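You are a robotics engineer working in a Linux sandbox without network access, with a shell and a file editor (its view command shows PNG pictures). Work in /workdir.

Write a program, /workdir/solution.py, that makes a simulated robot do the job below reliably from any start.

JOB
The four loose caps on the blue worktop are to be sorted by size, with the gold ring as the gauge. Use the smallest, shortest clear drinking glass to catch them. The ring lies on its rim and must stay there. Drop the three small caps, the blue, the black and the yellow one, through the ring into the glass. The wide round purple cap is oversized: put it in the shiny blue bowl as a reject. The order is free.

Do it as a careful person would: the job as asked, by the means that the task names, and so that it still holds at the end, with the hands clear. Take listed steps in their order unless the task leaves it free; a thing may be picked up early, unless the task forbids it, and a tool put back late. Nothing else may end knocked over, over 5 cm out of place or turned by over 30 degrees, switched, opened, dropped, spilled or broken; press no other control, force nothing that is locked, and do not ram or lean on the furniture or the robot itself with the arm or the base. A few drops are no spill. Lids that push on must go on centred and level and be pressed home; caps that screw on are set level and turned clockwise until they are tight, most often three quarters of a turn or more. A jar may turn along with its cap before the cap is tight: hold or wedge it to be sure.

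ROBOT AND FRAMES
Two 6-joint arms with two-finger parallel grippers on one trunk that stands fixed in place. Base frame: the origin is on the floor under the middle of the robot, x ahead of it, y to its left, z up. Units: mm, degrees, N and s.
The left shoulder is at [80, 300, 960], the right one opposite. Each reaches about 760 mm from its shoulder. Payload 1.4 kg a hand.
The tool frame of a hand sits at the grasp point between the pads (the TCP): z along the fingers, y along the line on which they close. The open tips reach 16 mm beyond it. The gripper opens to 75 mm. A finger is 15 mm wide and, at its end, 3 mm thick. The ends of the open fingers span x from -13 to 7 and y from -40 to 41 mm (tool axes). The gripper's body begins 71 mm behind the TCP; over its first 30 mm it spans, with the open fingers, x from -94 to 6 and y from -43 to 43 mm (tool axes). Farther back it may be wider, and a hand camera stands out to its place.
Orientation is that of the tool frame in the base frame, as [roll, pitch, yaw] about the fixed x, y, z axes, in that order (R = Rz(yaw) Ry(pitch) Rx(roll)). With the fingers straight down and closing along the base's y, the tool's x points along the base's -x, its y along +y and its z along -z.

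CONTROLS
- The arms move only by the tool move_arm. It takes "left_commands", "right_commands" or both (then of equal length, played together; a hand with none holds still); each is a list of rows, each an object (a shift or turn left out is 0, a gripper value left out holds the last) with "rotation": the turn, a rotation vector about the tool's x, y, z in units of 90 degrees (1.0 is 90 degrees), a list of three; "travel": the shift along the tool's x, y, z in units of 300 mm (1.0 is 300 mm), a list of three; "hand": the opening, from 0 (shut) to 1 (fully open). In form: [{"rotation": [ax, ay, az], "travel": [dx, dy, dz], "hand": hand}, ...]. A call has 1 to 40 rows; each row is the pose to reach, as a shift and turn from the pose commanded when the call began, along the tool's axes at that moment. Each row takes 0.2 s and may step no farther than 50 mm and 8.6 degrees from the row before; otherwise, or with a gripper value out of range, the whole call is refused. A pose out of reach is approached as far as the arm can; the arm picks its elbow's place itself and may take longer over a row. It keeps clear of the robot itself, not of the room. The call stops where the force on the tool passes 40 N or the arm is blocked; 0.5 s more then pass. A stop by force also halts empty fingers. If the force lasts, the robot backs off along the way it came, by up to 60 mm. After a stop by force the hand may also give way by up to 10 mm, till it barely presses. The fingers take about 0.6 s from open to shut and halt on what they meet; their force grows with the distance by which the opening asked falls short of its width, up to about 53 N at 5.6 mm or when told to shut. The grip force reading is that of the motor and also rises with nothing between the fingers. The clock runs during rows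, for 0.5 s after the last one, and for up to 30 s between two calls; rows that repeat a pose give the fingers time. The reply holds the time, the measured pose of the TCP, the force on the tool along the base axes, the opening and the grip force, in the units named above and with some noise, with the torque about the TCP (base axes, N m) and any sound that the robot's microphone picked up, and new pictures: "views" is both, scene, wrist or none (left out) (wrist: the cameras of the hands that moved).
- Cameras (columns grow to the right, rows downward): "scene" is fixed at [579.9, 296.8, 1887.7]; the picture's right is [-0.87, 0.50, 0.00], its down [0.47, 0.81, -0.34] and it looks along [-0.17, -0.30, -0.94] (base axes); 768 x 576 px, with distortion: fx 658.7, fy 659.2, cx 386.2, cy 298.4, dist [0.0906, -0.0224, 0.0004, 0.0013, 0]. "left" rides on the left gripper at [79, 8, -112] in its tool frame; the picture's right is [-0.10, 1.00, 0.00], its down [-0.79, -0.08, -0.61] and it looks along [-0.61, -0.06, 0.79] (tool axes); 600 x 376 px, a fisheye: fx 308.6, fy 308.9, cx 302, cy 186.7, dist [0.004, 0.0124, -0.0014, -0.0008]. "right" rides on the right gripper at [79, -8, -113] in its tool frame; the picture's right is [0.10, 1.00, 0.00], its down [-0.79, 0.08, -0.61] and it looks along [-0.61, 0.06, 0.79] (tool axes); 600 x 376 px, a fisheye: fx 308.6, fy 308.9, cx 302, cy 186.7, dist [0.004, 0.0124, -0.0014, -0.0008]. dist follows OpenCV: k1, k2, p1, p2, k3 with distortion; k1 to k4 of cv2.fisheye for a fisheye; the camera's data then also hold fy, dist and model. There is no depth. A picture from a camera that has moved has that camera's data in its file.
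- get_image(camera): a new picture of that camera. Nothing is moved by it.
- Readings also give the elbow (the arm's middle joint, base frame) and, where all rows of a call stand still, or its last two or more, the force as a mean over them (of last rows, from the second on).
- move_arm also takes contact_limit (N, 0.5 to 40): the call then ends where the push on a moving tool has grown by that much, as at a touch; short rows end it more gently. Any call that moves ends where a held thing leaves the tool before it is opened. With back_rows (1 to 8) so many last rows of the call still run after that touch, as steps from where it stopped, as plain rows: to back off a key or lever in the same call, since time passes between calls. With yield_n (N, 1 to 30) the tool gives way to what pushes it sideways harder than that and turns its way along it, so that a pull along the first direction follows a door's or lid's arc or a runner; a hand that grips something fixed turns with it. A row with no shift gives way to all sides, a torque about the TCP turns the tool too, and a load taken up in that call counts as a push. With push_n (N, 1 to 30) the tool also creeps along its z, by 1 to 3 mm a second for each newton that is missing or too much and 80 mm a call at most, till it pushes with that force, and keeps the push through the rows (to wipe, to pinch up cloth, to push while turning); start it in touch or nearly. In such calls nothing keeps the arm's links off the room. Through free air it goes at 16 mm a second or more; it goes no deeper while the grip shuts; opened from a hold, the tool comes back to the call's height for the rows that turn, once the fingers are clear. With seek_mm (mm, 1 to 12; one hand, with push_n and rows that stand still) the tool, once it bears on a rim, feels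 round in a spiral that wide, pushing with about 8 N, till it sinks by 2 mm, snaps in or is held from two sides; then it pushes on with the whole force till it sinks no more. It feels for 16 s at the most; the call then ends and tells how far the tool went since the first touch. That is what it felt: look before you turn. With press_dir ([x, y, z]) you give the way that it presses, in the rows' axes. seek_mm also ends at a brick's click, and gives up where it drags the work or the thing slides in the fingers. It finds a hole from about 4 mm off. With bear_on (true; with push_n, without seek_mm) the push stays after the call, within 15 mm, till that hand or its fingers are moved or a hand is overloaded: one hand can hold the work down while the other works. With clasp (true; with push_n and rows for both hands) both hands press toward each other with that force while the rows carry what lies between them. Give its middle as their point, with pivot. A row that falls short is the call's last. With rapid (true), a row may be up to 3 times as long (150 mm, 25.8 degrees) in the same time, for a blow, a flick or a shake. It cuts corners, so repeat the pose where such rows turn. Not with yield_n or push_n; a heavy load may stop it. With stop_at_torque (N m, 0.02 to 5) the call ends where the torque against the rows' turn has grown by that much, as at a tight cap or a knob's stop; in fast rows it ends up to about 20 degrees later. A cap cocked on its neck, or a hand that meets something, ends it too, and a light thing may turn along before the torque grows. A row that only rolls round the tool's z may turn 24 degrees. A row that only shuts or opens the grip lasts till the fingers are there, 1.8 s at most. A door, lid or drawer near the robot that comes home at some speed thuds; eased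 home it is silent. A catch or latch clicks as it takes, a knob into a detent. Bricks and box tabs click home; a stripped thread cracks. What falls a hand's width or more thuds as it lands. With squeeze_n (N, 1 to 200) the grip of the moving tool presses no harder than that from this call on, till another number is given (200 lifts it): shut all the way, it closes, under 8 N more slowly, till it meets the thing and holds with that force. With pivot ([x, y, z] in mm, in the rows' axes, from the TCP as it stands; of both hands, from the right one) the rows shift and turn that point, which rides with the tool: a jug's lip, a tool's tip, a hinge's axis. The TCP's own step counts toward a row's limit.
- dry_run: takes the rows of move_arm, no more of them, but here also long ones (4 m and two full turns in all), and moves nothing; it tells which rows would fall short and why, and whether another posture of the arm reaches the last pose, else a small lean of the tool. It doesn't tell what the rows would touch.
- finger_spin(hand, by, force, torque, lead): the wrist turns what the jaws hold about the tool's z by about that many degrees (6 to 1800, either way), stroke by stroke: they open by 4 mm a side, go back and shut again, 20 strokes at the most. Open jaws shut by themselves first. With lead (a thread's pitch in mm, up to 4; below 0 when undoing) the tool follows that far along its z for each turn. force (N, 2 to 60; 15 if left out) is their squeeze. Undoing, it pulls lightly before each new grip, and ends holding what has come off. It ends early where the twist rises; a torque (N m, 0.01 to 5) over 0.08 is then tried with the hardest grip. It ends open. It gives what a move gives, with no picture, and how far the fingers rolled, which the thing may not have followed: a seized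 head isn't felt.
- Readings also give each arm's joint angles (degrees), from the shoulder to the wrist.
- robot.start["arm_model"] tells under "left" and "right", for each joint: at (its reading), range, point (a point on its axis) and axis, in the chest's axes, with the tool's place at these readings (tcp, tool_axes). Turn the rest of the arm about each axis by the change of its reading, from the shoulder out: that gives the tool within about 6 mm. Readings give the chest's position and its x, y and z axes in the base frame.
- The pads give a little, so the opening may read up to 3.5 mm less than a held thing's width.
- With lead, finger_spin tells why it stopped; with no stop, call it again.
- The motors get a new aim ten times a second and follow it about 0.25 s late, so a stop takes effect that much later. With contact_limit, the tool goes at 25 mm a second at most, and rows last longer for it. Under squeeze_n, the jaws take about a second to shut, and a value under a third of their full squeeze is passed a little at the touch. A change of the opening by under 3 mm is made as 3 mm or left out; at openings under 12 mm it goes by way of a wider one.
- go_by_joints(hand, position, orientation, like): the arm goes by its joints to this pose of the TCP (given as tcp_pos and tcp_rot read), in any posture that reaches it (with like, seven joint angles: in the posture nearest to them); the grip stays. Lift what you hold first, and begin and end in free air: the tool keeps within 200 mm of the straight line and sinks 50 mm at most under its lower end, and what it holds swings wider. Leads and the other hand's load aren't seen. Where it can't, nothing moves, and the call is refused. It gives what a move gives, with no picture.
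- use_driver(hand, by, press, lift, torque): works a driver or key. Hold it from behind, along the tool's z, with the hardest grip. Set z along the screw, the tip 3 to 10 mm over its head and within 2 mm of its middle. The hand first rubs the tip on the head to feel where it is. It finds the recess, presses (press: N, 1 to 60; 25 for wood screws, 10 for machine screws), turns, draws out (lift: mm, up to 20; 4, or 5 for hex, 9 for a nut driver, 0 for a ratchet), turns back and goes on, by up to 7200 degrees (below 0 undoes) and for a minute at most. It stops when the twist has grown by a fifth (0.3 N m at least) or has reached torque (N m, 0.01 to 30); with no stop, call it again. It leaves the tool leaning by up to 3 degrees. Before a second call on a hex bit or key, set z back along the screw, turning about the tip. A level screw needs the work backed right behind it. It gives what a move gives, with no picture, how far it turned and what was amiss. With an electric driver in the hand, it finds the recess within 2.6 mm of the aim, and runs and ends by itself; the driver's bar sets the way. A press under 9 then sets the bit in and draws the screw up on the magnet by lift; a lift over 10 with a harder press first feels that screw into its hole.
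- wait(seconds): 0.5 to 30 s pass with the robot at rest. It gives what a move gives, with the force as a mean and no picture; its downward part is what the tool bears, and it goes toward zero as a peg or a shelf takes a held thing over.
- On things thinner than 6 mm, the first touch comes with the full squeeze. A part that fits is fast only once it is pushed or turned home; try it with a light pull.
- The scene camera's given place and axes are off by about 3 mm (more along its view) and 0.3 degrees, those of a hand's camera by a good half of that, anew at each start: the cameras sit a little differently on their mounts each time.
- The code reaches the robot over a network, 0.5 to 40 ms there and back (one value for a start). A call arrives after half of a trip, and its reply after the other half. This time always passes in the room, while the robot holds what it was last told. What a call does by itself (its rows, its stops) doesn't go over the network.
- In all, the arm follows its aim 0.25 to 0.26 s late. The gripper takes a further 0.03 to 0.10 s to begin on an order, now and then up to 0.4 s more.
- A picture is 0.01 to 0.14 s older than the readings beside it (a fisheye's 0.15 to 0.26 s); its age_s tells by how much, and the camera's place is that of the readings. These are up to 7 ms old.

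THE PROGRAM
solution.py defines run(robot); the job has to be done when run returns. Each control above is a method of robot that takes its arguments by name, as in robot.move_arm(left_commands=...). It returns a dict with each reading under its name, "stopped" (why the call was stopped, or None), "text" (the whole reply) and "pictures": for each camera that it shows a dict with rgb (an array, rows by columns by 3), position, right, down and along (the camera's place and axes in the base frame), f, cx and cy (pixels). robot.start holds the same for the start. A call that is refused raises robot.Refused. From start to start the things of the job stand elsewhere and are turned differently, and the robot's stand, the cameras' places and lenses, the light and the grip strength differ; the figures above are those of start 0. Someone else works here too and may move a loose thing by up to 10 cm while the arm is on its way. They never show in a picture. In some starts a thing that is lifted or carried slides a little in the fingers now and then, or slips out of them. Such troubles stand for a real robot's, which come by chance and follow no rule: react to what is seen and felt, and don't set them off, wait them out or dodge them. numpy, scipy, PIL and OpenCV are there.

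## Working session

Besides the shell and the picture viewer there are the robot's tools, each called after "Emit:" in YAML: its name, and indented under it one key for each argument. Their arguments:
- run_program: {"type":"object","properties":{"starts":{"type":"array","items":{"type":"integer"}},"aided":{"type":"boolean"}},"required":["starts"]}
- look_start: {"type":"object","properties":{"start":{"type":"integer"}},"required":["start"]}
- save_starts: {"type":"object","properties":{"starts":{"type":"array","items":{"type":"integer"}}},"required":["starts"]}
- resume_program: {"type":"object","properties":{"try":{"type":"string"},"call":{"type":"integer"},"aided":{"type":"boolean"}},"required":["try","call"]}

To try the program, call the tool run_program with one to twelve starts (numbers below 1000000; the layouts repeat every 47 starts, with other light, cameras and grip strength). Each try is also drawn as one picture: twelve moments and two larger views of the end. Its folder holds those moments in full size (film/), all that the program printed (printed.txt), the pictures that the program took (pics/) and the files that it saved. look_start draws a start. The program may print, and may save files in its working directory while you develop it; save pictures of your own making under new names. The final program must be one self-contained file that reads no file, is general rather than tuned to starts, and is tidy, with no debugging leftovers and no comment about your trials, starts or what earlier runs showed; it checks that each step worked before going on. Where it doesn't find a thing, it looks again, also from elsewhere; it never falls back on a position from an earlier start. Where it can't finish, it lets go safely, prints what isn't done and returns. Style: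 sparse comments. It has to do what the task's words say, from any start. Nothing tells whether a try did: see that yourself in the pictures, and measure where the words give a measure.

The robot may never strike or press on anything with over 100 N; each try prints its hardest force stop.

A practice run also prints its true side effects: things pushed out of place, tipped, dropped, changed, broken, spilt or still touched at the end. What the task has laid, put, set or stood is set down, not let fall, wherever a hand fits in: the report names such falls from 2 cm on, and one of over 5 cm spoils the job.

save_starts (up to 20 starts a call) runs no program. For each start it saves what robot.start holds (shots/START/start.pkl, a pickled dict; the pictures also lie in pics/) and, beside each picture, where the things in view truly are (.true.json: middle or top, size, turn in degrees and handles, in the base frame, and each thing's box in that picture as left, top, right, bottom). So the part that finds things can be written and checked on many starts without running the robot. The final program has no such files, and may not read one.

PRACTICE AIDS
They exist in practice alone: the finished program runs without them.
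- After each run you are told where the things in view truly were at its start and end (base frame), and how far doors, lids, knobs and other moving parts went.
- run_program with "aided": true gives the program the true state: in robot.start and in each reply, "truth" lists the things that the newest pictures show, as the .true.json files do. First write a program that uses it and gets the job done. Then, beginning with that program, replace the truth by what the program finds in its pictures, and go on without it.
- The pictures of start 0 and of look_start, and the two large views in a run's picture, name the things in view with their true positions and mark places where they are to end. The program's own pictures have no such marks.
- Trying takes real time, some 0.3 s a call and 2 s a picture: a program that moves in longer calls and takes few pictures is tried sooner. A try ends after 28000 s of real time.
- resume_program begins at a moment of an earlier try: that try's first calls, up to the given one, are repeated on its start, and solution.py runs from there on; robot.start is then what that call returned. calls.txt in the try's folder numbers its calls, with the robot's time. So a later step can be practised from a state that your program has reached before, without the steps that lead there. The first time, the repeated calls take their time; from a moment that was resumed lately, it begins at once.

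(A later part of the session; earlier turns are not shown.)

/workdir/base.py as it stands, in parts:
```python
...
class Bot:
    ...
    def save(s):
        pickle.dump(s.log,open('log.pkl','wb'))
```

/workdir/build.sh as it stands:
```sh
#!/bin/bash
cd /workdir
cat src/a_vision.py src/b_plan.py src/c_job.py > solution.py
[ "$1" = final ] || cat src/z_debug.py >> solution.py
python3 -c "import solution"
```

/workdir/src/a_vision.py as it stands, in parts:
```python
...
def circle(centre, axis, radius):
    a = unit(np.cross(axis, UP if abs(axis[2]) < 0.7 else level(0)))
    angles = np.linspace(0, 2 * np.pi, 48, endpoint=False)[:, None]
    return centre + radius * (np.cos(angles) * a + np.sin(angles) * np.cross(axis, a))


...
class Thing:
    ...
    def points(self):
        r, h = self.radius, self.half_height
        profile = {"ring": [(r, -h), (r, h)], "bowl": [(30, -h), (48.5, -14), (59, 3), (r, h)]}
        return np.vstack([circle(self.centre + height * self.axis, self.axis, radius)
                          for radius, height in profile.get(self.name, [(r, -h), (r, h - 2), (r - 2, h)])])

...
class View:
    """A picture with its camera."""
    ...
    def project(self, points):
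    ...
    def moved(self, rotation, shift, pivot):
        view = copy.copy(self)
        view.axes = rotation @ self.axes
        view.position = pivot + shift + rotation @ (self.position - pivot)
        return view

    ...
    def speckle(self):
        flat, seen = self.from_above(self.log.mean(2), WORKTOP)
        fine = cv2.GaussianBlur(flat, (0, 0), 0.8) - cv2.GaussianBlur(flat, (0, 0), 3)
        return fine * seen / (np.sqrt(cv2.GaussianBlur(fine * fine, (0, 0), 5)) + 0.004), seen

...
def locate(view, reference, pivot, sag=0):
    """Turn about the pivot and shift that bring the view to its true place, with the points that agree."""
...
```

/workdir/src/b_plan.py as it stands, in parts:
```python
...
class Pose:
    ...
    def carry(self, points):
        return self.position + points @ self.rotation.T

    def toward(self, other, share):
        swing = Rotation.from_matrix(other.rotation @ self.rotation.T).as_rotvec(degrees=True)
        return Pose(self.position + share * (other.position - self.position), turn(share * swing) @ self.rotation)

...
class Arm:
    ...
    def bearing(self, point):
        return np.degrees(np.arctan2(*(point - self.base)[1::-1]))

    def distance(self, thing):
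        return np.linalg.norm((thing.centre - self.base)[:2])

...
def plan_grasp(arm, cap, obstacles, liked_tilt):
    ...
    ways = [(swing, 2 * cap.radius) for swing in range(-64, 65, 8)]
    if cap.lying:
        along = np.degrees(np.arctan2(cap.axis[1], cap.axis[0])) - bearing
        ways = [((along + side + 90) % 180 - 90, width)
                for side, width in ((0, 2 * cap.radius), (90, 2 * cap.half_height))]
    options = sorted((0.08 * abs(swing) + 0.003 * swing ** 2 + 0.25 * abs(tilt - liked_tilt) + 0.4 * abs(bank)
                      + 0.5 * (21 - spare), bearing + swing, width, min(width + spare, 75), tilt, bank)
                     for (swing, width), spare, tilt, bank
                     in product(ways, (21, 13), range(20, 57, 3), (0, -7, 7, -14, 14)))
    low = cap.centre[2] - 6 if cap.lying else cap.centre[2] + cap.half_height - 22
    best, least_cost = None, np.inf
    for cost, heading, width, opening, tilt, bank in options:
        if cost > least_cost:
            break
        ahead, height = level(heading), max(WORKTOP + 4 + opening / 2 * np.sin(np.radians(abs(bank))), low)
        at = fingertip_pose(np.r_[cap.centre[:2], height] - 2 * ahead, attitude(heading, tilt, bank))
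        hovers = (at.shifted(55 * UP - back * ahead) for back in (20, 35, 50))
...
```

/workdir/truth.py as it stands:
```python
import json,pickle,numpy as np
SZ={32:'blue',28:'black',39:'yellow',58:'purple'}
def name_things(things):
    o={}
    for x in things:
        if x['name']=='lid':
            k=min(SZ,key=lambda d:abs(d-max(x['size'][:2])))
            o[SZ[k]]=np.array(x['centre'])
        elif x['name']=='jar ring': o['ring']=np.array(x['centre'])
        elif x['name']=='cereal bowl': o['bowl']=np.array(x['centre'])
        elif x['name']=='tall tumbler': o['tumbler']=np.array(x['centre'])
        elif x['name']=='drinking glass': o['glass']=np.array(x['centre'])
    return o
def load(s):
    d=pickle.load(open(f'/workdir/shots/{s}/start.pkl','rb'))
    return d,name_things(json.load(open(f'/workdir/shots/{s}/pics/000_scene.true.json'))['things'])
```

```bash
cd /workdir && ls runs/019_start820049 runs/019_start820049/pics; grep -h aside runs/018*/log.txt | awk '{print $2}' | sort | uniq -c; for d in runs/018*; do echo $d; grep -B2 aside $d/log.txt | cut -c1-150 | head -30; done | head -150
```

```text
runs/019_start820049:
calls.txt
film
film.png
pics
printed.txt
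r.pkl
solution.py

runs/019_start820049/pics:
042_right.json
042_right.png
043_right.json
043_right.png
044_right.json
044_right.png
     86 bowl
     69 ring
runs/018_start763066
  grasp yellow (44, 80, 23)
pic 1 call 9 right  n=1029 off [ 8.5  3.5 -2.7] at [ 462. -201. 1095.] tilt 25 w 74.9
  aside bowl [702.3 194.5 942. ] s=0.59 [-0.   5.1  0. ]
--
pic 2 call 11 right  n=571 off [ 8.   6.8 -6.8] at [ 571. -168.  979.] tilt 43 w 59.1
  fit yellow [-0.  -0.1  0. ] s=0.99
  aside ring [ 562.1  -19.6 1012. ] s=0.83 [6.2 6.8 0. ]
--
  grasp blue (44, 20, 20)
pic 4 call 17 right  n=974 off [ 7.6  3.3 -5.4] at [ 494. -148. 1097.] tilt 28 w 59.1
  aside bowl [703.  193.5 942. ] s=0.68 [0.6 4.1 0. ]
--
pic 5 call 19 right  n=376 off [ 8.1  5.  -7.3] at [ 630. -105.  994.] tilt 44 w 52.1
  fit blue [-0.4 -0.9  0. ] s=1.00
  aside ring [ 556.1  -17.8 1012. ] s=0.92 [0.2 8.8 0. ]
--
pic 8 call 27 right  n=338 off [ 6.5  3.4 -6. ] at [ 557. -122.  988.] tilt 43 w 47.9
  fit black [-0.2  0.   0. ] s=0.94
  aside ring [ 563.8   -2.4 1012. ] s=0.63 [ 7.9 24.1  0. ]
--
  closed 26.9 23.9
pic 9 call 34 right  n=480 off [ 8.   4.1 -6.5] at [ 543.  -34. 1077.] tilt 46 w 26.9
  aside bowl [703.4 194.5 942. ] s=0.70 [1.  5.1 0. ]
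--
pic 15 call 49 left  n=584 off [ 7.9  7.8 -6.6] at [533. 154. 996.] tilt 46 w 74.9
  fit purple [-0.2  0.   0. ] s=1.00
  aside ring [ 558.2  -30.5 1012. ] s=0.98 [ 3.4 -3.9  0. ]
--
pic 21 call 74 right  n=574 off [ 8.7  4.2 -6.8] at [ 574. -174.  978.] tilt 42 w 58.8
  fit yellow [0.1 0.1 0. ] s=0.98
runs/018_start790053
  grasp yellow (44, 62, 20)
pic 1 call 9 right  n=876 off [-4.9 -9.   2.7] at [ 471. -294. 1099.] tilt 28 w 75.1
  aside bowl [765.4  98.4 942. ] s=0.73 [4.5 7.7 0. ]
--
pic 2 call 11 right  n=549 off [-4.5 -7.9 -2. ] at [ 615. -279.  978.] tilt 43 w 59.2
  fit yellow [-0.2 -0.1  0. ] s=0.98
  aside ring [ 642.5 -108.3 1012. ] s=0.60 [ 7.1 -1.2  0. ]
--
  closed 38.1 21.5
pic 3 call 20 right  n=379 off [-5.7 -8.4 -2.8] at [ 603. -118. 1076.] tilt 52 w 38.1
  aside bowl [762.9  94.9 942. ] s=0.75 [-2.6 -3.5  0. ]
--
  grasp blue (47, 17, 17)
pic 8 call 34 right  n=963 off [-5.1 -9.7  0.5] at [ 499. -229. 1098.] tilt 33 w 51.0
  aside bowl [764.1  96.6 942. ] s=0.78 [3.1 5.9 0. ]
--
pic 9 call 36 right  n=370 off [-3.8 -6.1 -0.9] at [ 666. -202.  995.] tilt 48 w 51.0
  fit blue [-1.1 -0.1  0. ] s=1.00
  aside ring [ 643.3  -98.4 1012. ] s=0.94 [9.1 7.9 0. ]
--
  grasp black (44, 80, 28)
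pic 11 call 42 right  n=963 off [-4.7 -9.2  2.8] at [ 463. -238. 1099.] tilt 26 w 51.0
  aside bowl [763.9  95.3 942. ] s=0.87 [2.9 4.5 0. ]
--
pic 12 call 44 right  n=605 off [-4.4 -9.1 -1.9] at [ 585. -215.  979.] tilt 43 w 47.9
  fit black [-0.6  0.2  0. ] s=0.90
  aside bowl [764.8  96.9 942. ] s=0.50 [3.8 6.2 0. ]
--
  closed 26.9 26.1
pic 13 call 53 right  n=393 off [-4.8 -7.9 -2.9] at [ 603. -118. 1075.] tilt 51 w 26.9
runs/018_start805051
pic 2 call 11 right  n=575 off [-3.7 13.9 -7.9] at [ 561. -213.  980.] tilt 43 w 59.0
  fit yellow [0.1 0.  0. ] s=0.98
  aside ring [ 554.9  -28.6 1012. ] s=0.99 [11.7 16.9  0. ]
  aside bowl [721.1 166.5 942. ] s=0.42 [ 7.  17.7  0. ]
--
  grasp blue (44, 49, 19)
pic 4 call 17 right  n=956 off [-3.7 12.1 -5.6] at [ 475. -177. 1099.] tilt 29 w 59.0
  aside bowl [710.7 150.  942. ] s=0.62 [-3.4  1.2  0. ]
--
pic 5 call 19 right  n=498 off [-3.4 11.  -8.6] at [ 613. -140.  983.] tilt 43 w 52.1
  fit blue [-0.6 -0.4  0. ] s=1.00
  aside ring [ 547.3  -36.3 1012. ] s=0.96 [4.1 9.1 0. ]
  aside bowl [714.2 159.4 942. ] s=0.50 [ 0.2 10.6  0. ]
--
pic 8 call 27 right  n=480 off [-3.8 12.6 -8.3] at [ 533. -152.  983.] tilt 46 w 48.0
  fit black [-0.4 -0.1  0. ] s=0.87
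  aside ring [ 552.  -39. 1012.] s=0.53 [8.7 6.3 0. ]
--
pic 16 call 53 left  n=498 off [-5.4  9.3  5.3] at [ 519.  115. 1007.] tilt 50 w 74.9
  fit purple [-0.1 -0.3  0. ] s=1.00
  aside ring [ 544.9  -48.4 1012. ] s=0.89 [ 3.1 -3.6  0. ]
--
pic 22 call 77 right  n=594 off [-3.3 11.7 -7.8] at [ 561. -215.  980.] tilt 43 w 59.5
  fit yellow [ 0.  -0.2  0. ] s=0.98
  aside ring [ 554.7  -28.6 1012. ] s=0.98 [12.9 16.1  0. ]
--
  grasp blue (44, 48, 19)
pic 24 call 83 right  n=998 off [-3.8 12.1 -5.4] at [ 481. -174. 1098.] tilt 29 w 59.5
  aside bowl [715.4 152.8 942. ] s=0.58 [1.4 3.1 0. ]
--
runs/018_start811069
  grasp yellow (44, 80, 20)
pic 1 call 9 right  n=885 off [ 1.1 -4.9  1.7] at [ 412. -285. 1097.] tilt 23 w 75.0
  aside bowl [528.7 160.  942. ] s=0.46 [-1.6 10.   0. ]
--
pic 2 call 11 right  n=607 off [ 0.7 -6.3 -0.4] at [ 517. -277.  986.] tilt 43 w 59.1
  fit yellow [0.  0.1 0. ] s=1.00
  aside ring [ 556.9  -60.2 1012. ] s=1.00 [14.  16.8  0. ]
--
  grasp blue (44, 78, 30)
pic 4 call 17 right  n=818 off [ 1.3 -5.6  1.5] at [ 449. -223. 1097.] tilt 26 w 59.1
  aside bowl [540.9 219.9 942. ] s=0.45 [10.6 69.8  0. ]
--
pic 5 call 19 right  n=480 off [ 0.8 -5.3 -1.1] at [ 569. -197.  980.] tilt 43 w 52.1
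  fit blue [-0.5 -0.3  0. ] s=1.00
  aside ring [ 551.   -66.7 1012. ] s=0.98 [ 8.1 10.4  0. ]
--
  grasp black (44, 78, 27)
pic 7 call 25 right  n=903 off [ 0.9 -5.   2. ] at [ 397. -231. 1100.] tilt 21 w 52.1
  aside bowl [532.3 154.  942. ] s=0.52 [1.9 4.  0. ]
--
pic 8 call 27 right  n=606 off [ 0.7 -6.2 -0.4] at [ 489. -211.  986.] tilt 44 w 48.1
  fit black [-0.2  0.2  0. ] s=0.87
  aside ring [ 559.  -67. 1012.] s=0.67 [15.9 10.2  0. ]
  aside bowl [532.4 157.  942. ] s=0.46 [2.1 6.9 0. ]
--
pic 15 call 51 left  n=169 off [ 6.  -2.5  2.9] at [ 475.   25. 1001.] tilt 57 w 75.0
  fit purple [-1.2  0.   0. ] s=1.00
  aside bowl [529.4 155.3 942. ] s=0.68 [-1.   5.2  0. ]
--
  grasp yellow (44, 79, 47)
runs/018_start814078
  grasp yellow (50, 80, 24)
pic 1 call 9 right  n=1032 off [5.6 0.7 2.6] at [ 453. -207. 1098.] tilt 27 w 75.0
  aside bowl [622.4 330.7 942. ] s=0.65 [2.7 4.9 0. ]
--
pic 2 call 11 right  n=589 off [4.1 1.8 2.2] at [ 565. -175.  992.] tilt 50 w 59.0
  fit yellow [ 0.3 -0.1  0. ] s=0.97
  aside ring [ 668.2   99.6 1012. ] s=0.98 [22.7 26.8  0. ]
  aside bowl [617.8 329.7 942. ] s=0.43 [-1.9  4.   0. ]
--
  grasp blue (50, 55, 26)
pic 4 call 17 right  n=967 off [5.6 0.9 2.2] at [ 475. -155. 1097.] tilt 31 w 59.0
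  aside bowl [622.  331.4 942. ] s=0.61 [2.3 5.6 0. ]
--
pic 5 call 19 right  n=507 off [3.8 2.2 0.6] at [ 615. -101.  981.] tilt 49 w 52.0
  fit blue [-0.8 -0.5  0. ] s=1.00
  aside bowl [614.2 326.  942. ] s=0.56 [-5.5  0.3  0. ]
--
  closed 30.8 22.8
pic 6 call 28 right  n=376 off [ 4.5  1.6 -0.6] at [ 556.   17. 1066.] tilt 51 w 30.8
  aside bowl [619.7 329.3 942. ] s=0.54 [0.1 3.5 0. ]
--
  grasp black (50, 78, 27)
pic 12 call 45 right  n=1065 off [6.1 1.3 1.8] at [ 443. -155. 1098.] tilt 25 w 43.8
  aside bowl [621.2 330.8 942. ] s=0.60 [1.6 5.  0. ]
--
```

```bash
cd /workdir && python3 -c "
from PIL import Image
ims=[Image.open(f'runs/019_start820049/pics/04{i}_right.png') for i in (2,3,4)]
W=Image.new('RGB',(1200,752))
for i,im in enumerate(ims): W.paste(im,((i%2)*600,(i//2)*376))
W.save('v/a.png')
"; cat runs/019_start820049/solution.py; grep -n -A22 'grasp black' runs/018_start820049/log.txt | head -50
```

```text
import pickle
def run(robot):
    r=robot.get_image(camera='right'); pickle.dump(r,open('r.pkl','wb'))
    r=robot.move_arm(right_commands=[{"hand":0.45}]*3,views='wrist'); print(r['right_grip_width'],r['right_tcp_pos'])
    r=robot.move_arm(right_commands=[{"hand":0.0}]*3,squeeze_n=25,views='wrist'); print(r['right_grip_width'],r['right_tcp_pos'])
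30:  grasp black (44, 60, 15)
31-pic 7 call 25 right  n=840 off [-7.6 -3.1 -7.8] at [ 391. -151. 1099.] tilt 21 w 52.0
32-  aside bowl [567.9 274.  942. ] s=0.61 [0.2 5.  0. ]
33-  detect black [ 500.7 -101.4  923. ] s=0.96 [-0.6 -0.8  0. ]
34:  grasp black (44, 59, 15)
35-pic 8 call 27 right  n=484 off [ -7.8  -2.6 -10.7] at [ 480. -118.  998.] tilt 46 w 48.0
36-  fit black [-0.3 -0.   0. ] s=0.93
37-  aside ring [ 471.   -27.6 1012. ] s=0.67 [3.6 3.6 0. ]
38-  settled [ 1.8 -0.3  1.4] call 29
39-  settled [-0.1  0.8  1.6] call 31
40-  closed 0.0 43.7
41-Trouble with the black cap: the grip missed it
42-pic 9 call 37 scene
43-  detect black [515.2 -90.8 927.5] s=0.91 LYING [-0.7  0.7  0. ] [14.6 10.5  4.5]
44-  grasp purple (44, 80, 35)
45-pic 10 call 39 left  n=924 off [-10.2   2.9  -3.7] at [ 371.  187. 1093.] tilt 21 w 75.0
46-  detect purple [492.2 138.7 934. ] s=1.00 [ 0. -0.  0.]
47-  grasp purple (44, 79, 35)
48-pic 11 call 41 left  n=515 off [-9.3  1.8 -5.6] at [ 467.  148. 1001.] tilt 43 w 75.0
49-  fit purple [-0.  -0.2  0. ] s=1.00
50-  settled [ 0.9 -1.3  2.5] call 43
51-  settled [-1.1  0.6  1.4] call 44
52-  closed 56.9 21.8
53-pic 12 call 49 left  n=839 off [-10.3  -0.6  -4.4] at [ 507.  269. 1077.] tilt 29 w 56.9
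54-  detect bowl [566.5 270.2 942. ] s=0.89 [-1.1  1.2  0. ]
55-  plan (44, 79, array([ 0. ,  0. , -0.6]))
56-pic 13 call 51 left  n=434 off [-9.1 -1.5 -5.4] at [ 551.  270. 1012.] tilt 44 w 56.9
--
99:  grasp black (50, 53, 17)
100-pic 26 call 96 right  n=845 off [-7.8 -3.2 -8.9] at [ 394. -148. 1096.] tilt 25 w 44.2
101-  detect black [514.3 -91.8 923. ] s=0.96 [-0.9 -1.  -4.5]
102:  grasp black (44, 59, 18)
103-pic 27 call 98 right  n=495 off [ -7.7  -2.7 -10.8] at [ 492. -108. 1000.] tilt 46 w 40.2
104-  fit black [ 0.  -0.4  0. ] s=0.95
105-  aside ring [ 469.3  -28.8 1012. ] s=0.54 [3.  2.2 0. ]
106-  settled [ 0.7 -0.9  0.8] call 100
107-  settled [ 0.2  0.2 -0.3] call 102
108-  closed 26.4 20.6
109-pic 28 call 107 right  n=667 off [ -6.4  -5.1 -13.1] at [ 467.  -32. 1076.] tilt 35 w 26.3
110-  detect ring [ 466.1  -31.2 1012. ] s=0.98 [-0.2 -0.1  0. ]
111-  plan (44, 75, array([ 0.,  0., 30.]))
112-pic 29 call 109 right  n=497 off [ -5.6  -4.7 -14.3] at [ 448.  -43. 1081.] tilt 45 w 26.3
113-  fit ring [ 0.2 -0.  -0.1] s=0.92
114-  fit black [1.  0.7 4.5] s=0.35
115-  settled [-0.4 -0.1  3.7] call 110
116-pic 30 call 111 right  n=451 off [ -5.6  -5.  -14. ] at [ 458.  -37. 1062.] tilt 44 w 26.3
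117-  fit ring [ 0.2 -0.  -0. ] s=0.93
118-  fit black [1.2 0.8 4.3] s=0.39
119-   < 112 move_arm ['heard: thud'] >
120-pic 31 call 115 right  n=750 off [-7.3 -3.6 -9.9] at [ 378.  -87. 1100.] tilt 25 w 39.3
```

View /workdir/v/a.png

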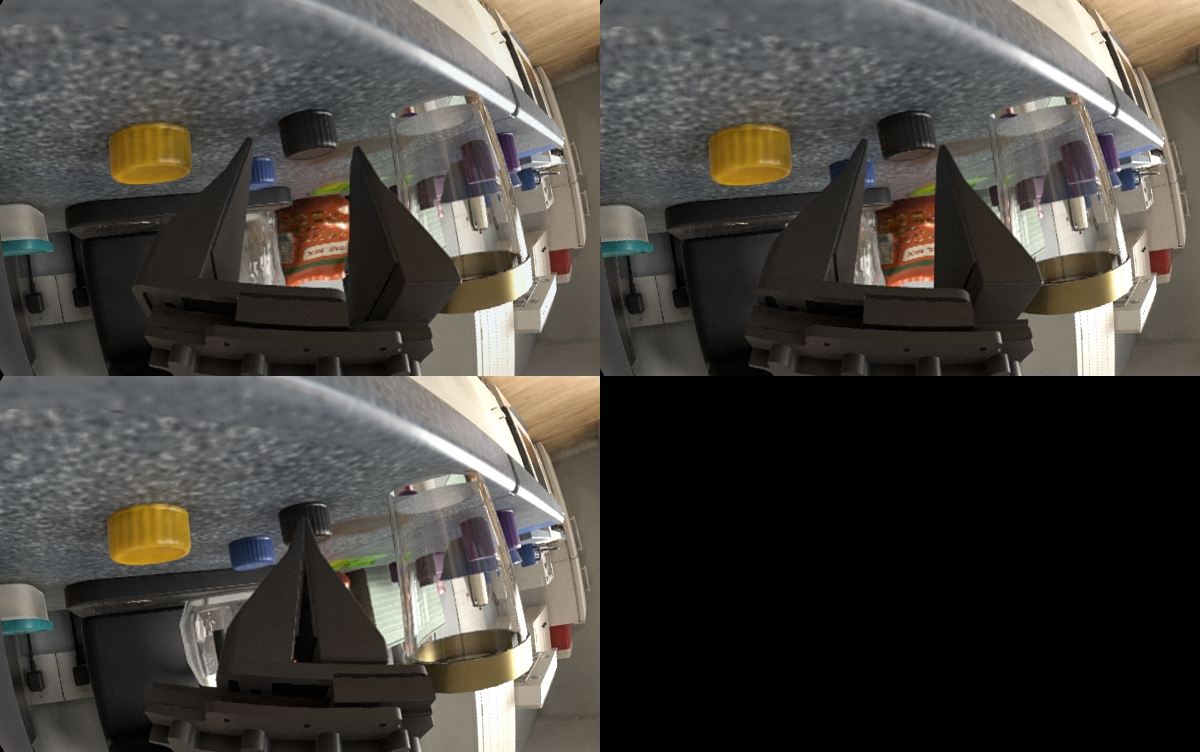

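```bash
cd /workdir && ./build.sh && cat > t_miss.py <<'E'
import pickle, numpy as np, solution as S, builtins, cv2
from PIL import Image
print=builtins.print
r=pickle.load(open('runs/019_start820049/r.pkl','rb'))
print(r.keys()); 
for t in r.get('truth',[]): 
    if t['name']=='lid': print(t)
L=pickle.load(open('runs/018_start820049/log.pkl','rb'))
sc=S.View(L['pics'][0]); ref=sc.speckle()[0]
for m in L['moves']:
    if 25<=m[-1]<=33: print(m[-1], m[1], m[3], m[5], m[6])
m=[m for m in L['moves'] if m[-1]==31][0]
reading=S.Pose(m[3],m[4])
v=S.View(r['pictures']['right'])
# hover calibration
vh=S.View(L['pics'][8]); mh=[m for m in L['moves'] if m[-1]<=27][-1]; rh=S.Pose(mh[3],mh[4])
info=L['views'][8]
Rh=info['axes']@vh.axes.T
true_h=info['position']+Rh@(rh.position-vh.position)
print('hover reading',rh.position,'true',true_h,'off',true_h-rh.position, S.Rotation.from_matrix(Rh).as_rotvec(degrees=True))
off=true_h-rh.position; tw=rh.rotation.T@Rh@rh.rotation
pose=S.Pose(reading.position+off, reading.rotation@tw)
v2=v.moved(pose.rotation@reading.rotation.T, off, reading.position)
f=S.locate(v2,ref,pose.position)
print('believed',pose.position, f and (S.Rotation.from_matrix(f[0]).as_rotvec(degrees=True), f[1], len(f[2])))
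print('tip corner', pose.carry(np.array([[7,24,16],[7,-24,16],[-9,24,16],[-9,-24,16]])))
print('bank', np.degrees(np.arcsin(pose.rotation[2,1])))
img=cv2.resize(r['pictures']['right']['rgb'],None,fx=3,fy=3,interpolation=cv2.INTER_CUBIC)
for p in v2.project(pose.carry(np.array([[7,24,16],[7,-24,16],[-9,24,16],[-9,-24,16],[0,24,0],[0,-24,0.]]))):
    cv2.circle(img,tuple(((p+.5)*3).astype(int)),3,(255,0,0),-1)
cap=S.Thing('black',np.array([500.4,-101.4,923]))
for p in v2.project(cap.points()): cv2.circle(img,tuple(((p+.5)*3).astype(int)),1,(0,255,0),-1)
Image.fromarray(img[200:800,500:1400]).save('v/a.png')
E
python3 t_miss.py
```

```text
dict_keys(['stopped', 'text', 'taken', 'truth', 'pictures'])
{'name': 'lid', 'centre': [590.0, -90.0, 923.0], 'size': [32.0, 32.0, 18.0], 'yaw': -180.0, 'tilt': 0, 'foot_top_z': [914.0, 932.0]}
{'name': 'lid', 'centre': [510.0, -100.0, 923.0], 'size': [28.0, 28.0, 18.0], 'yaw': -180.0, 'tilt': 0, 'foot_top_z': [914.0, 932.0]}
{'name': 'lid', 'centre': [540.0, -170.0, 923.0], 'size': [39.0, 39.0, 18.0], 'yaw': -180.0, 'tilt': 0, 'foot_top_z': [914.0, 932.0]}
{'name': 'lid', 'centre': [500.0, 140.0, 934.0], 'size': [58.0, 58.0, 40.0], 'yaw': -180.0, 'tilt': 0, 'foot_top_z': [914.0, 954.0]}
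26 [ 486.7 -116.6 1002.4] [ 488.1 -115.2 1008.2] [16.4, 12.3, 0.0, 95.5, 26.3, 69.4, -3.4] [-0.4, -0.4, 2.8]
28 [ 498.8 -110.1  962.6] [ 498.  -111.5  965.6] [16.4, 16.8, 0.0, 99.1, 19.5, 69.1, -3.1] [-2.2, -0.9, 0.6]
29 [ 501.  -107.2  959.1] [ 502.  -108.9  962.8] [16.6, 17.5, 0.0, 99.1, 18.1, 69.1, -3.2] [0.4, 1.1, 1.4]
30 [ 502.5 -104.7  948.5] [ 503.5 -106.1  954. ] [16.8, 18.3, 0.0, 100.2, 15.8, 69.1, -3.2] [0.4, -0.6, 1.9]
31 [ 502.5 -105.1  945.4] [ 503.4 -105.7  952. ] [17.0, 18.5, 0.0, 100.2, 15.9, 69.6, -3.0] [-0.8, -1.1, 0.8]
32 [ 502.5 -105.1  945.4] [ 502.2 -105.4  949.6] [17.0, 18.7, 0.0, 100.4, 15.8, 69.3, -3.0] [-3.8, -0.7, 0.2]
33 [ 502.5 -105.1  945.4] [ 502.5 -105.5  949.8] [17.0, 18.6, 0.0, 100.5, 15.7, 69.3, -3.0] [0.0, -0.8, 1.4]
hover reading [ 488.1 -115.2 1008.2] true [ 480.3 -117.8  997.5] off [ -7.8  -2.6 -10.7] [-0.2  4.1 -0.9]
believed [ 495.6 -108.3  941.3] (array([ 0. ,  0. , -0.3]), array([ 1.2, -3. ,  0.2]), 112)
tip corner [[ 486.2  -82.   931.2]
 [ 511.1 -121.4  919.6]
 [ 497.4  -78.1  942. ]
 [ 522.2 -117.5  930.5]]
bank 13.971079922801188
```

View /workdir/v/a.png

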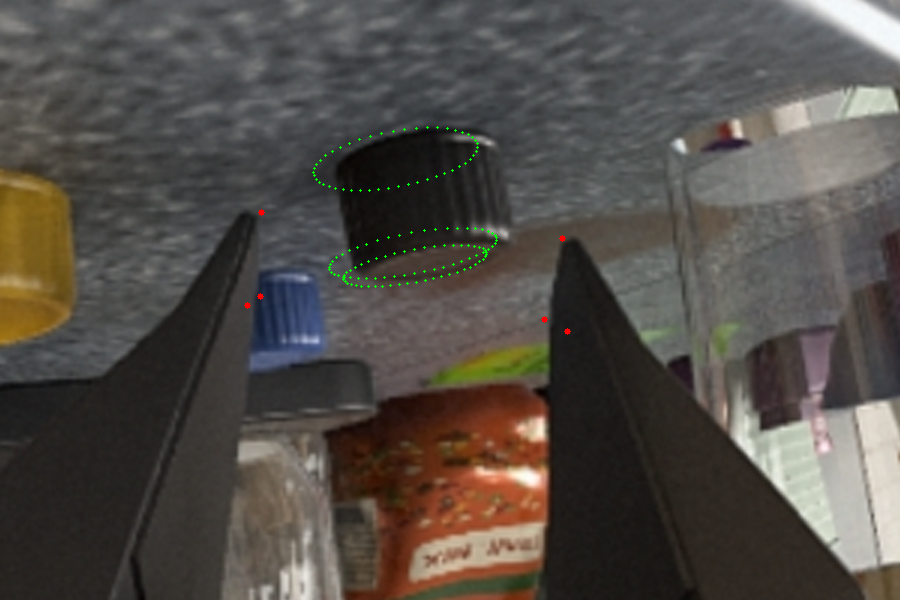

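```bash
cd /workdir && cat t_plan.py; nproc; ls shots | wc -l
```

```text
import sys,time
exec(open('src/a_vision.py').read()+open('src/b_plan.py').read())
from truth import load
class Rb: pass
tl=lambda p:round(np.degrees(np.arccos(-p.rotation[2,2])))
hd=lambda p:np.degrees(np.arctan2(-p.rotation[0,1],p.rotation[1,1]))
def room(arm,poses,obs,opening):
    pts=hand_points(opening)
    if arm.held: pts=np.vstack([pts,arm.held.points()])
    return round(clearance(np.vstack([a.toward(b,t).carry(pts) for a,b in zip(poses,poses[1:]) for t in np.linspace(0,1,11)]),obs))
for s in map(int,sys.argv[1:]) if sys.argv[1:] else range(47):
    d,o=load(s); rb=Rb(); rb.start=d
    T={k:Thing(k,o[k].astype(float)) for k in SIZES}
    arms={h:Arm(rb,h) for h in SIDE}; line=''; t0=time.time()
    for k in GOAL:
        cap=T.pop(k); arm=arms['left' if k=='purple' else 'right']; goal=T[GOAL[k]]; arm.held=None; obs=list(T.values())
        g=plan_grasp(arm,cap,obs,np.interp(arm.distance(goal), [640, 700], [44, 53]))
        if g is None: line+=f'{k} NONE '; continue
        r=room(arm,[g.at,g.hover,g.above],obs,g.opening); r1=room(arm,[arm.viewpoint(cap.centre),g.above],obs,g.opening)
        arm.held=Thing(k,g.at.rotation.T@(cap.centre-g.at.position),g.at.rotation.T@UP)
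        vp=arm.viewpoint(goal.centre); sw=round(hd(g.at)-arm.bearing(cap.centre))
        p=plan_set_down(arm,goal,[T['ring']],g.tilt) if k=='purple' else plan_drop(arm,goal,g.tilt)
        r2=room(arm,[g.above,vp,p[0]],obs,g.width); r3=room(arm,p,[t for t in obs if t is not goal],g.width+13)
        fall=held_at(p[-1],arm.held).centre[2]-940 if k=='purple' else 0
        if k in('yellow','purple') and arm.slack(p[-2])<30: line+=f'[{k} {g.tilt}>{tl(p[-1])} slack {arm.slack(p[-2]):.0f} short {np.linalg.norm((held_at(p[-1],arm.held).centre-goal.centre)[:2]):.0f} fall {fall:.0f}] '
        if min(r,r1,r2,r3)<17 or abs(sw)>17 or fall>10: line+=f'{k} tilt {g.tilt} swing {sw} open {g.opening} rooms {r},{r1},{r2},{r3} fall {fall:.0f}; '
    if line: print(s,line,round(time.time()-t0,1))
2
60
```

```bash
cd /workdir && cat > t_bank.py <<'E'
import sys,time
src=open('src/a_vision.py').read()+open('src/b_plan.py').read()
from truth import load
class Rb: pass
def mk(rep):
    g={}; s=src
    for a,b in rep: assert a in s; s=s.replace(a,b)
    exec(s,g); return g
V={'now':mk([]),'b7':mk([("(0, -7, 7, -14, 14)","(0,-7,7)")]),'b0':mk([("(0, -7, 7, -14, 14)","(0,)")])}
import numpy as np
for s in range(47):
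    d,o=load(s); rb=Rb(); rb.start=d
    for i,k in enumerate(['yellow','blue','black','purple']):
        out=[]
        for vn,G in V.items():
            T={n:G['Thing'](n,o[n].astype(float)) for n in G['SIZES'] if n not in list(G['GOAL'])[:i]}
            cap=T.pop(k); arm=G['Arm'](rb,'left' if k=='purple' else 'right'); goal=T[G['GOAL'][k]]; obs=list(T.values())
            g=G['plan_grasp'](arm,cap,obs,np.interp(arm.distance(goal), [640, 700], [44, 53]))
            if g is None: out.append((vn,None)); continue
            bank=round(np.degrees(np.arcsin(g.at.rotation[2,1])))
            if vn=='now' and bank==0: break
            pts=G['hand_points'](g.opening); poses=[g.at,g.hover,g.above]
            room=round(G['clearance'](np.vstack([a.toward(b,t).carry(pts) for a,b in zip(poses,poses[1:]) for t in np.linspace(0,1,11)]),obs))
            sw=round(np.degrees(np.arctan2(-g.at.rotation[0,1],g.at.rotation[1,1]))-arm.bearing(cap.centre))
            out.append(f'{vn}: bank {bank} tilt {g.tilt} sw {sw} open {g.opening} room {room}')
        if out: print(s,k,out,flush=True)
E
time python3 t_bank.py
```

```text
8 blue ['now: bank 7 tilt 44 sw 16 open 52.0 room 21', 'b7: bank 7 tilt 44 sw 16 open 52.0 room 21', 'b0: bank 0 tilt 44 sw 32 open 52.0 room 20']
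11 blue ['now: bank 7 tilt 44 sw 0 open 52.0 room 18', 'b7: bank 7 tilt 44 sw 0 open 52.0 room 18', 'b0: bank 0 tilt 50 sw 24 open 52.0 room 18']
14 blue ['now: bank 7 tilt 44 sw 8 open 52.0 room 21', 'b7: bank 7 tilt 44 sw 8 open 52.0 room 21', 'b0: bank 0 tilt 50 sw 32 open 52.0 room 20']
18 purple ['now: bank 7 tilt 44 sw 24 open 75 room 18', 'b7: bank 7 tilt 44 sw 24 open 75 room 18', 'b0: bank 0 tilt 44 sw 32 open 75 room 14']
22 blue ['now: bank 7 tilt 44 sw 0 open 52.0 room 21', 'b7: bank 7 tilt 44 sw 0 open 52.0 room 21', 'b0: bank 0 tilt 44 sw 16 open 52.0 room 17']
25 blue ['now: bank 7 tilt 44 sw 0 open 52.0 room 21', 'b7: bank 7 tilt 44 sw 0 open 52.0 room 21', 'b0: bank 0 tilt 50 sw 24 open 52.0 room 20']
32 blue ['now: bank 7 tilt 44 sw 8 open 52.0 room 17', 'b7: bank 7 tilt 44 sw 8 open 52.0 room 17', 'b0: bank 0 tilt 44 sw 32 open 52.0 room 16']
33 blue ['now: bank 7 tilt 44 sw 0 open 52.0 room 23', 'b7: bank 7 tilt 44 sw 0 open 52.0 room 23', 'b0: bank 0 tilt 44 sw 16 open 52.0 room 17']
36 blue ['now: bank 7 tilt 44 sw 8 open 52.0 room 20', 'b7: bank 7 tilt 44 sw 8 open 52.0 room 20', 'b0: bank 0 tilt 50 sw 32 open 52.0 room 19']
40 black ['now: bank 14 tilt 44 sw 0 open 48.0 room 15', 'b7: bank 7 tilt 47 sw 16 open 48.0 room 14', 'b0: bank 0 tilt 47 sw 40 open 48.0 room 15']
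46 black ['now: bank 7 tilt 44 sw 0 open 48.0 room 22', 'b7: bank 7 tilt 44 sw 0 open 48.0 room 22', 'b0: bank 0 tilt 50 sw 16 open 48.0 room 18']
real	0m13.807s
user	0m13.863s
sys	0m0.099s
```

```bash
cd /workdir && python3 - <<'E'
import glob,re,numpy as np
rows=[]
for f in sorted(glob.glob('runs/01[78]*/log.txt')):
    z=None
    for l in open(f):
        if l.startswith('pic'):
            m=re.search(r'at \[(.*?)\]',l); z=float(m.group(1).split()[2]) if m else None
        if 'aside' in l and z and z>1050:
            v=re.findall(r'\[(.*?)\]',l); d=np.array(v[-1].split(),float); s=float(re.search(r's=([\d.]+)',l).group(1))
            rows.append((np.hypot(*d[:2]),s,l.split()[1],f.split('/')[1]))
for r in sorted(rows,reverse=True)[:25]: print(round(r[0],1),*r[1:])
print(len(rows))
E
cat > t_mc.py <<'E'
import sys,time
src=open('src/a_vision.py').read()+open('src/b_plan.py').read()
from truth import load
class Rb: pass
def mk(rep):
    g={}; s=src
    for a,b in rep: assert a in s; s=s.replace(a,b)
    exec(s,g); return g
V={'b0':mk([("(0, -7, 7, -14, 14)","(0,)")]),'b7':mk([("(0, -7, 7, -14, 14)","(0,-7,7)")]),'now':mk([])}
import numpy as np
rng=np.random.default_rng(0); res={k:[] for k in V}
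for it in range(150):
    s=rng.integers(47); d,o=load(s); rb=Rb(); rb.start=d
    i=rng.integers(3); k=['yellow','blue','black','purple'][i]
    G=V['b0']
    while True:
        p=o[k].astype(float)+rng.uniform(40,100)*G['level'](rng.uniform(0,360))
        if p[0]>450 and all(np.linalg.norm((p-o[n])[:2])>G['SIZES'][n][0]+G['SIZES'][k][0]+8 for n in G['SIZES'] if n!=k): break
    rooms=[]
    for vn,G in V.items():
        T={n:G['Thing'](n,o[n].astype(float)) for n in G['SIZES'] if n not in list(G['GOAL'])[:i]}
        cap=T.pop(k); cap.centre=p; goal=T[G['GOAL'][k]]; obs=list(T.values()); room=-1
        for side in ('right','left'):
            arm=G['Arm'](rb,side)
            g=G['plan_grasp'](arm,cap,obs,np.interp(arm.distance(goal), [640, 700], [44, 53]))
            if g:
                pts=G['hand_points'](g.opening); poses=[g.at,g.hover,g.above]
                room=max(room,round(G['clearance'](np.vstack([a.toward(b,t).carry(pts) for a,b in zip(poses,poses[1:]) for t in np.linspace(0,1,11)]),obs)))
                if room>8: break
        rooms.append(room)
        if room>8: break
    if rooms[0]<=8: print(s,k,p.round(),'ring',(p-o['ring'])[:2].round(),rooms,flush=True)
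E
time python3 t_mc.py
```

```text
70.6 0.45 bowl 018_start811069
68.5 0.43 bowl 018_start811069
67.0 0.46 bowl 018_start811069
46.8 0.43 bowl 018_start835047
46.1 0.49 bowl 018_start835047
10.1 0.46 bowl 018_start811069
9.0 0.45 bowl 018_start835047
8.9 0.73 bowl 018_start790053
7.9 0.44 bowl 018_start835047
7.4 0.43 bowl 018_start835047
6.8 0.7 bowl 018_start826067
6.7 0.78 bowl 018_start790053
6.6 0.43 bowl 018_start835047
6.6 0.65 bowl 018_start763066
6.4 0.59 bowl 018_start814078
6.2 0.45 bowl 018_start835047
6.1 0.61 bowl 018_start814078
6.0 0.54 bowl 018_start814078
5.8 0.63 bowl 018_start814078
5.6 0.58 bowl 018_start814078
5.6 0.65 bowl 018_start814078
5.4 0.87 bowl 018_start790053
5.2 0.6 bowl 018_start814078
5.2 0.7 bowl 018_start763066
5.1 0.59 bowl 018_start763066
63
24 blue [ 558. -123.  923.] ring [ 66. -27.] [1, 9]
33 blue [603. -48. 923.] ring [63.  6.] [-1, -1, -1]
30 blue [ 754. -204.  923.] ring [ 120. -105.] [-1, -1, -1]
38 blue [731. -65. 923.] ring [  90. -138.] [-1, -1, -1]
44 blue [681. -49. 923.] ring [92. -3.] [-1, -1, -1]
30 blue [ 744. -138.  923.] ring [110. -39.] [-1, -1, -1]
19 blue [712. -98. 923.] ring [ 75. -40.] [-1, -1, -1]
2 black [637. -79. 923.] ring [ 10. -65.] [8, 12]
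36 blue [685. -58. 923.] ring [92.  2.] [-1, -1, -1]
real	0m23.672s
user	0m23.698s
sys	0m0.132s
```

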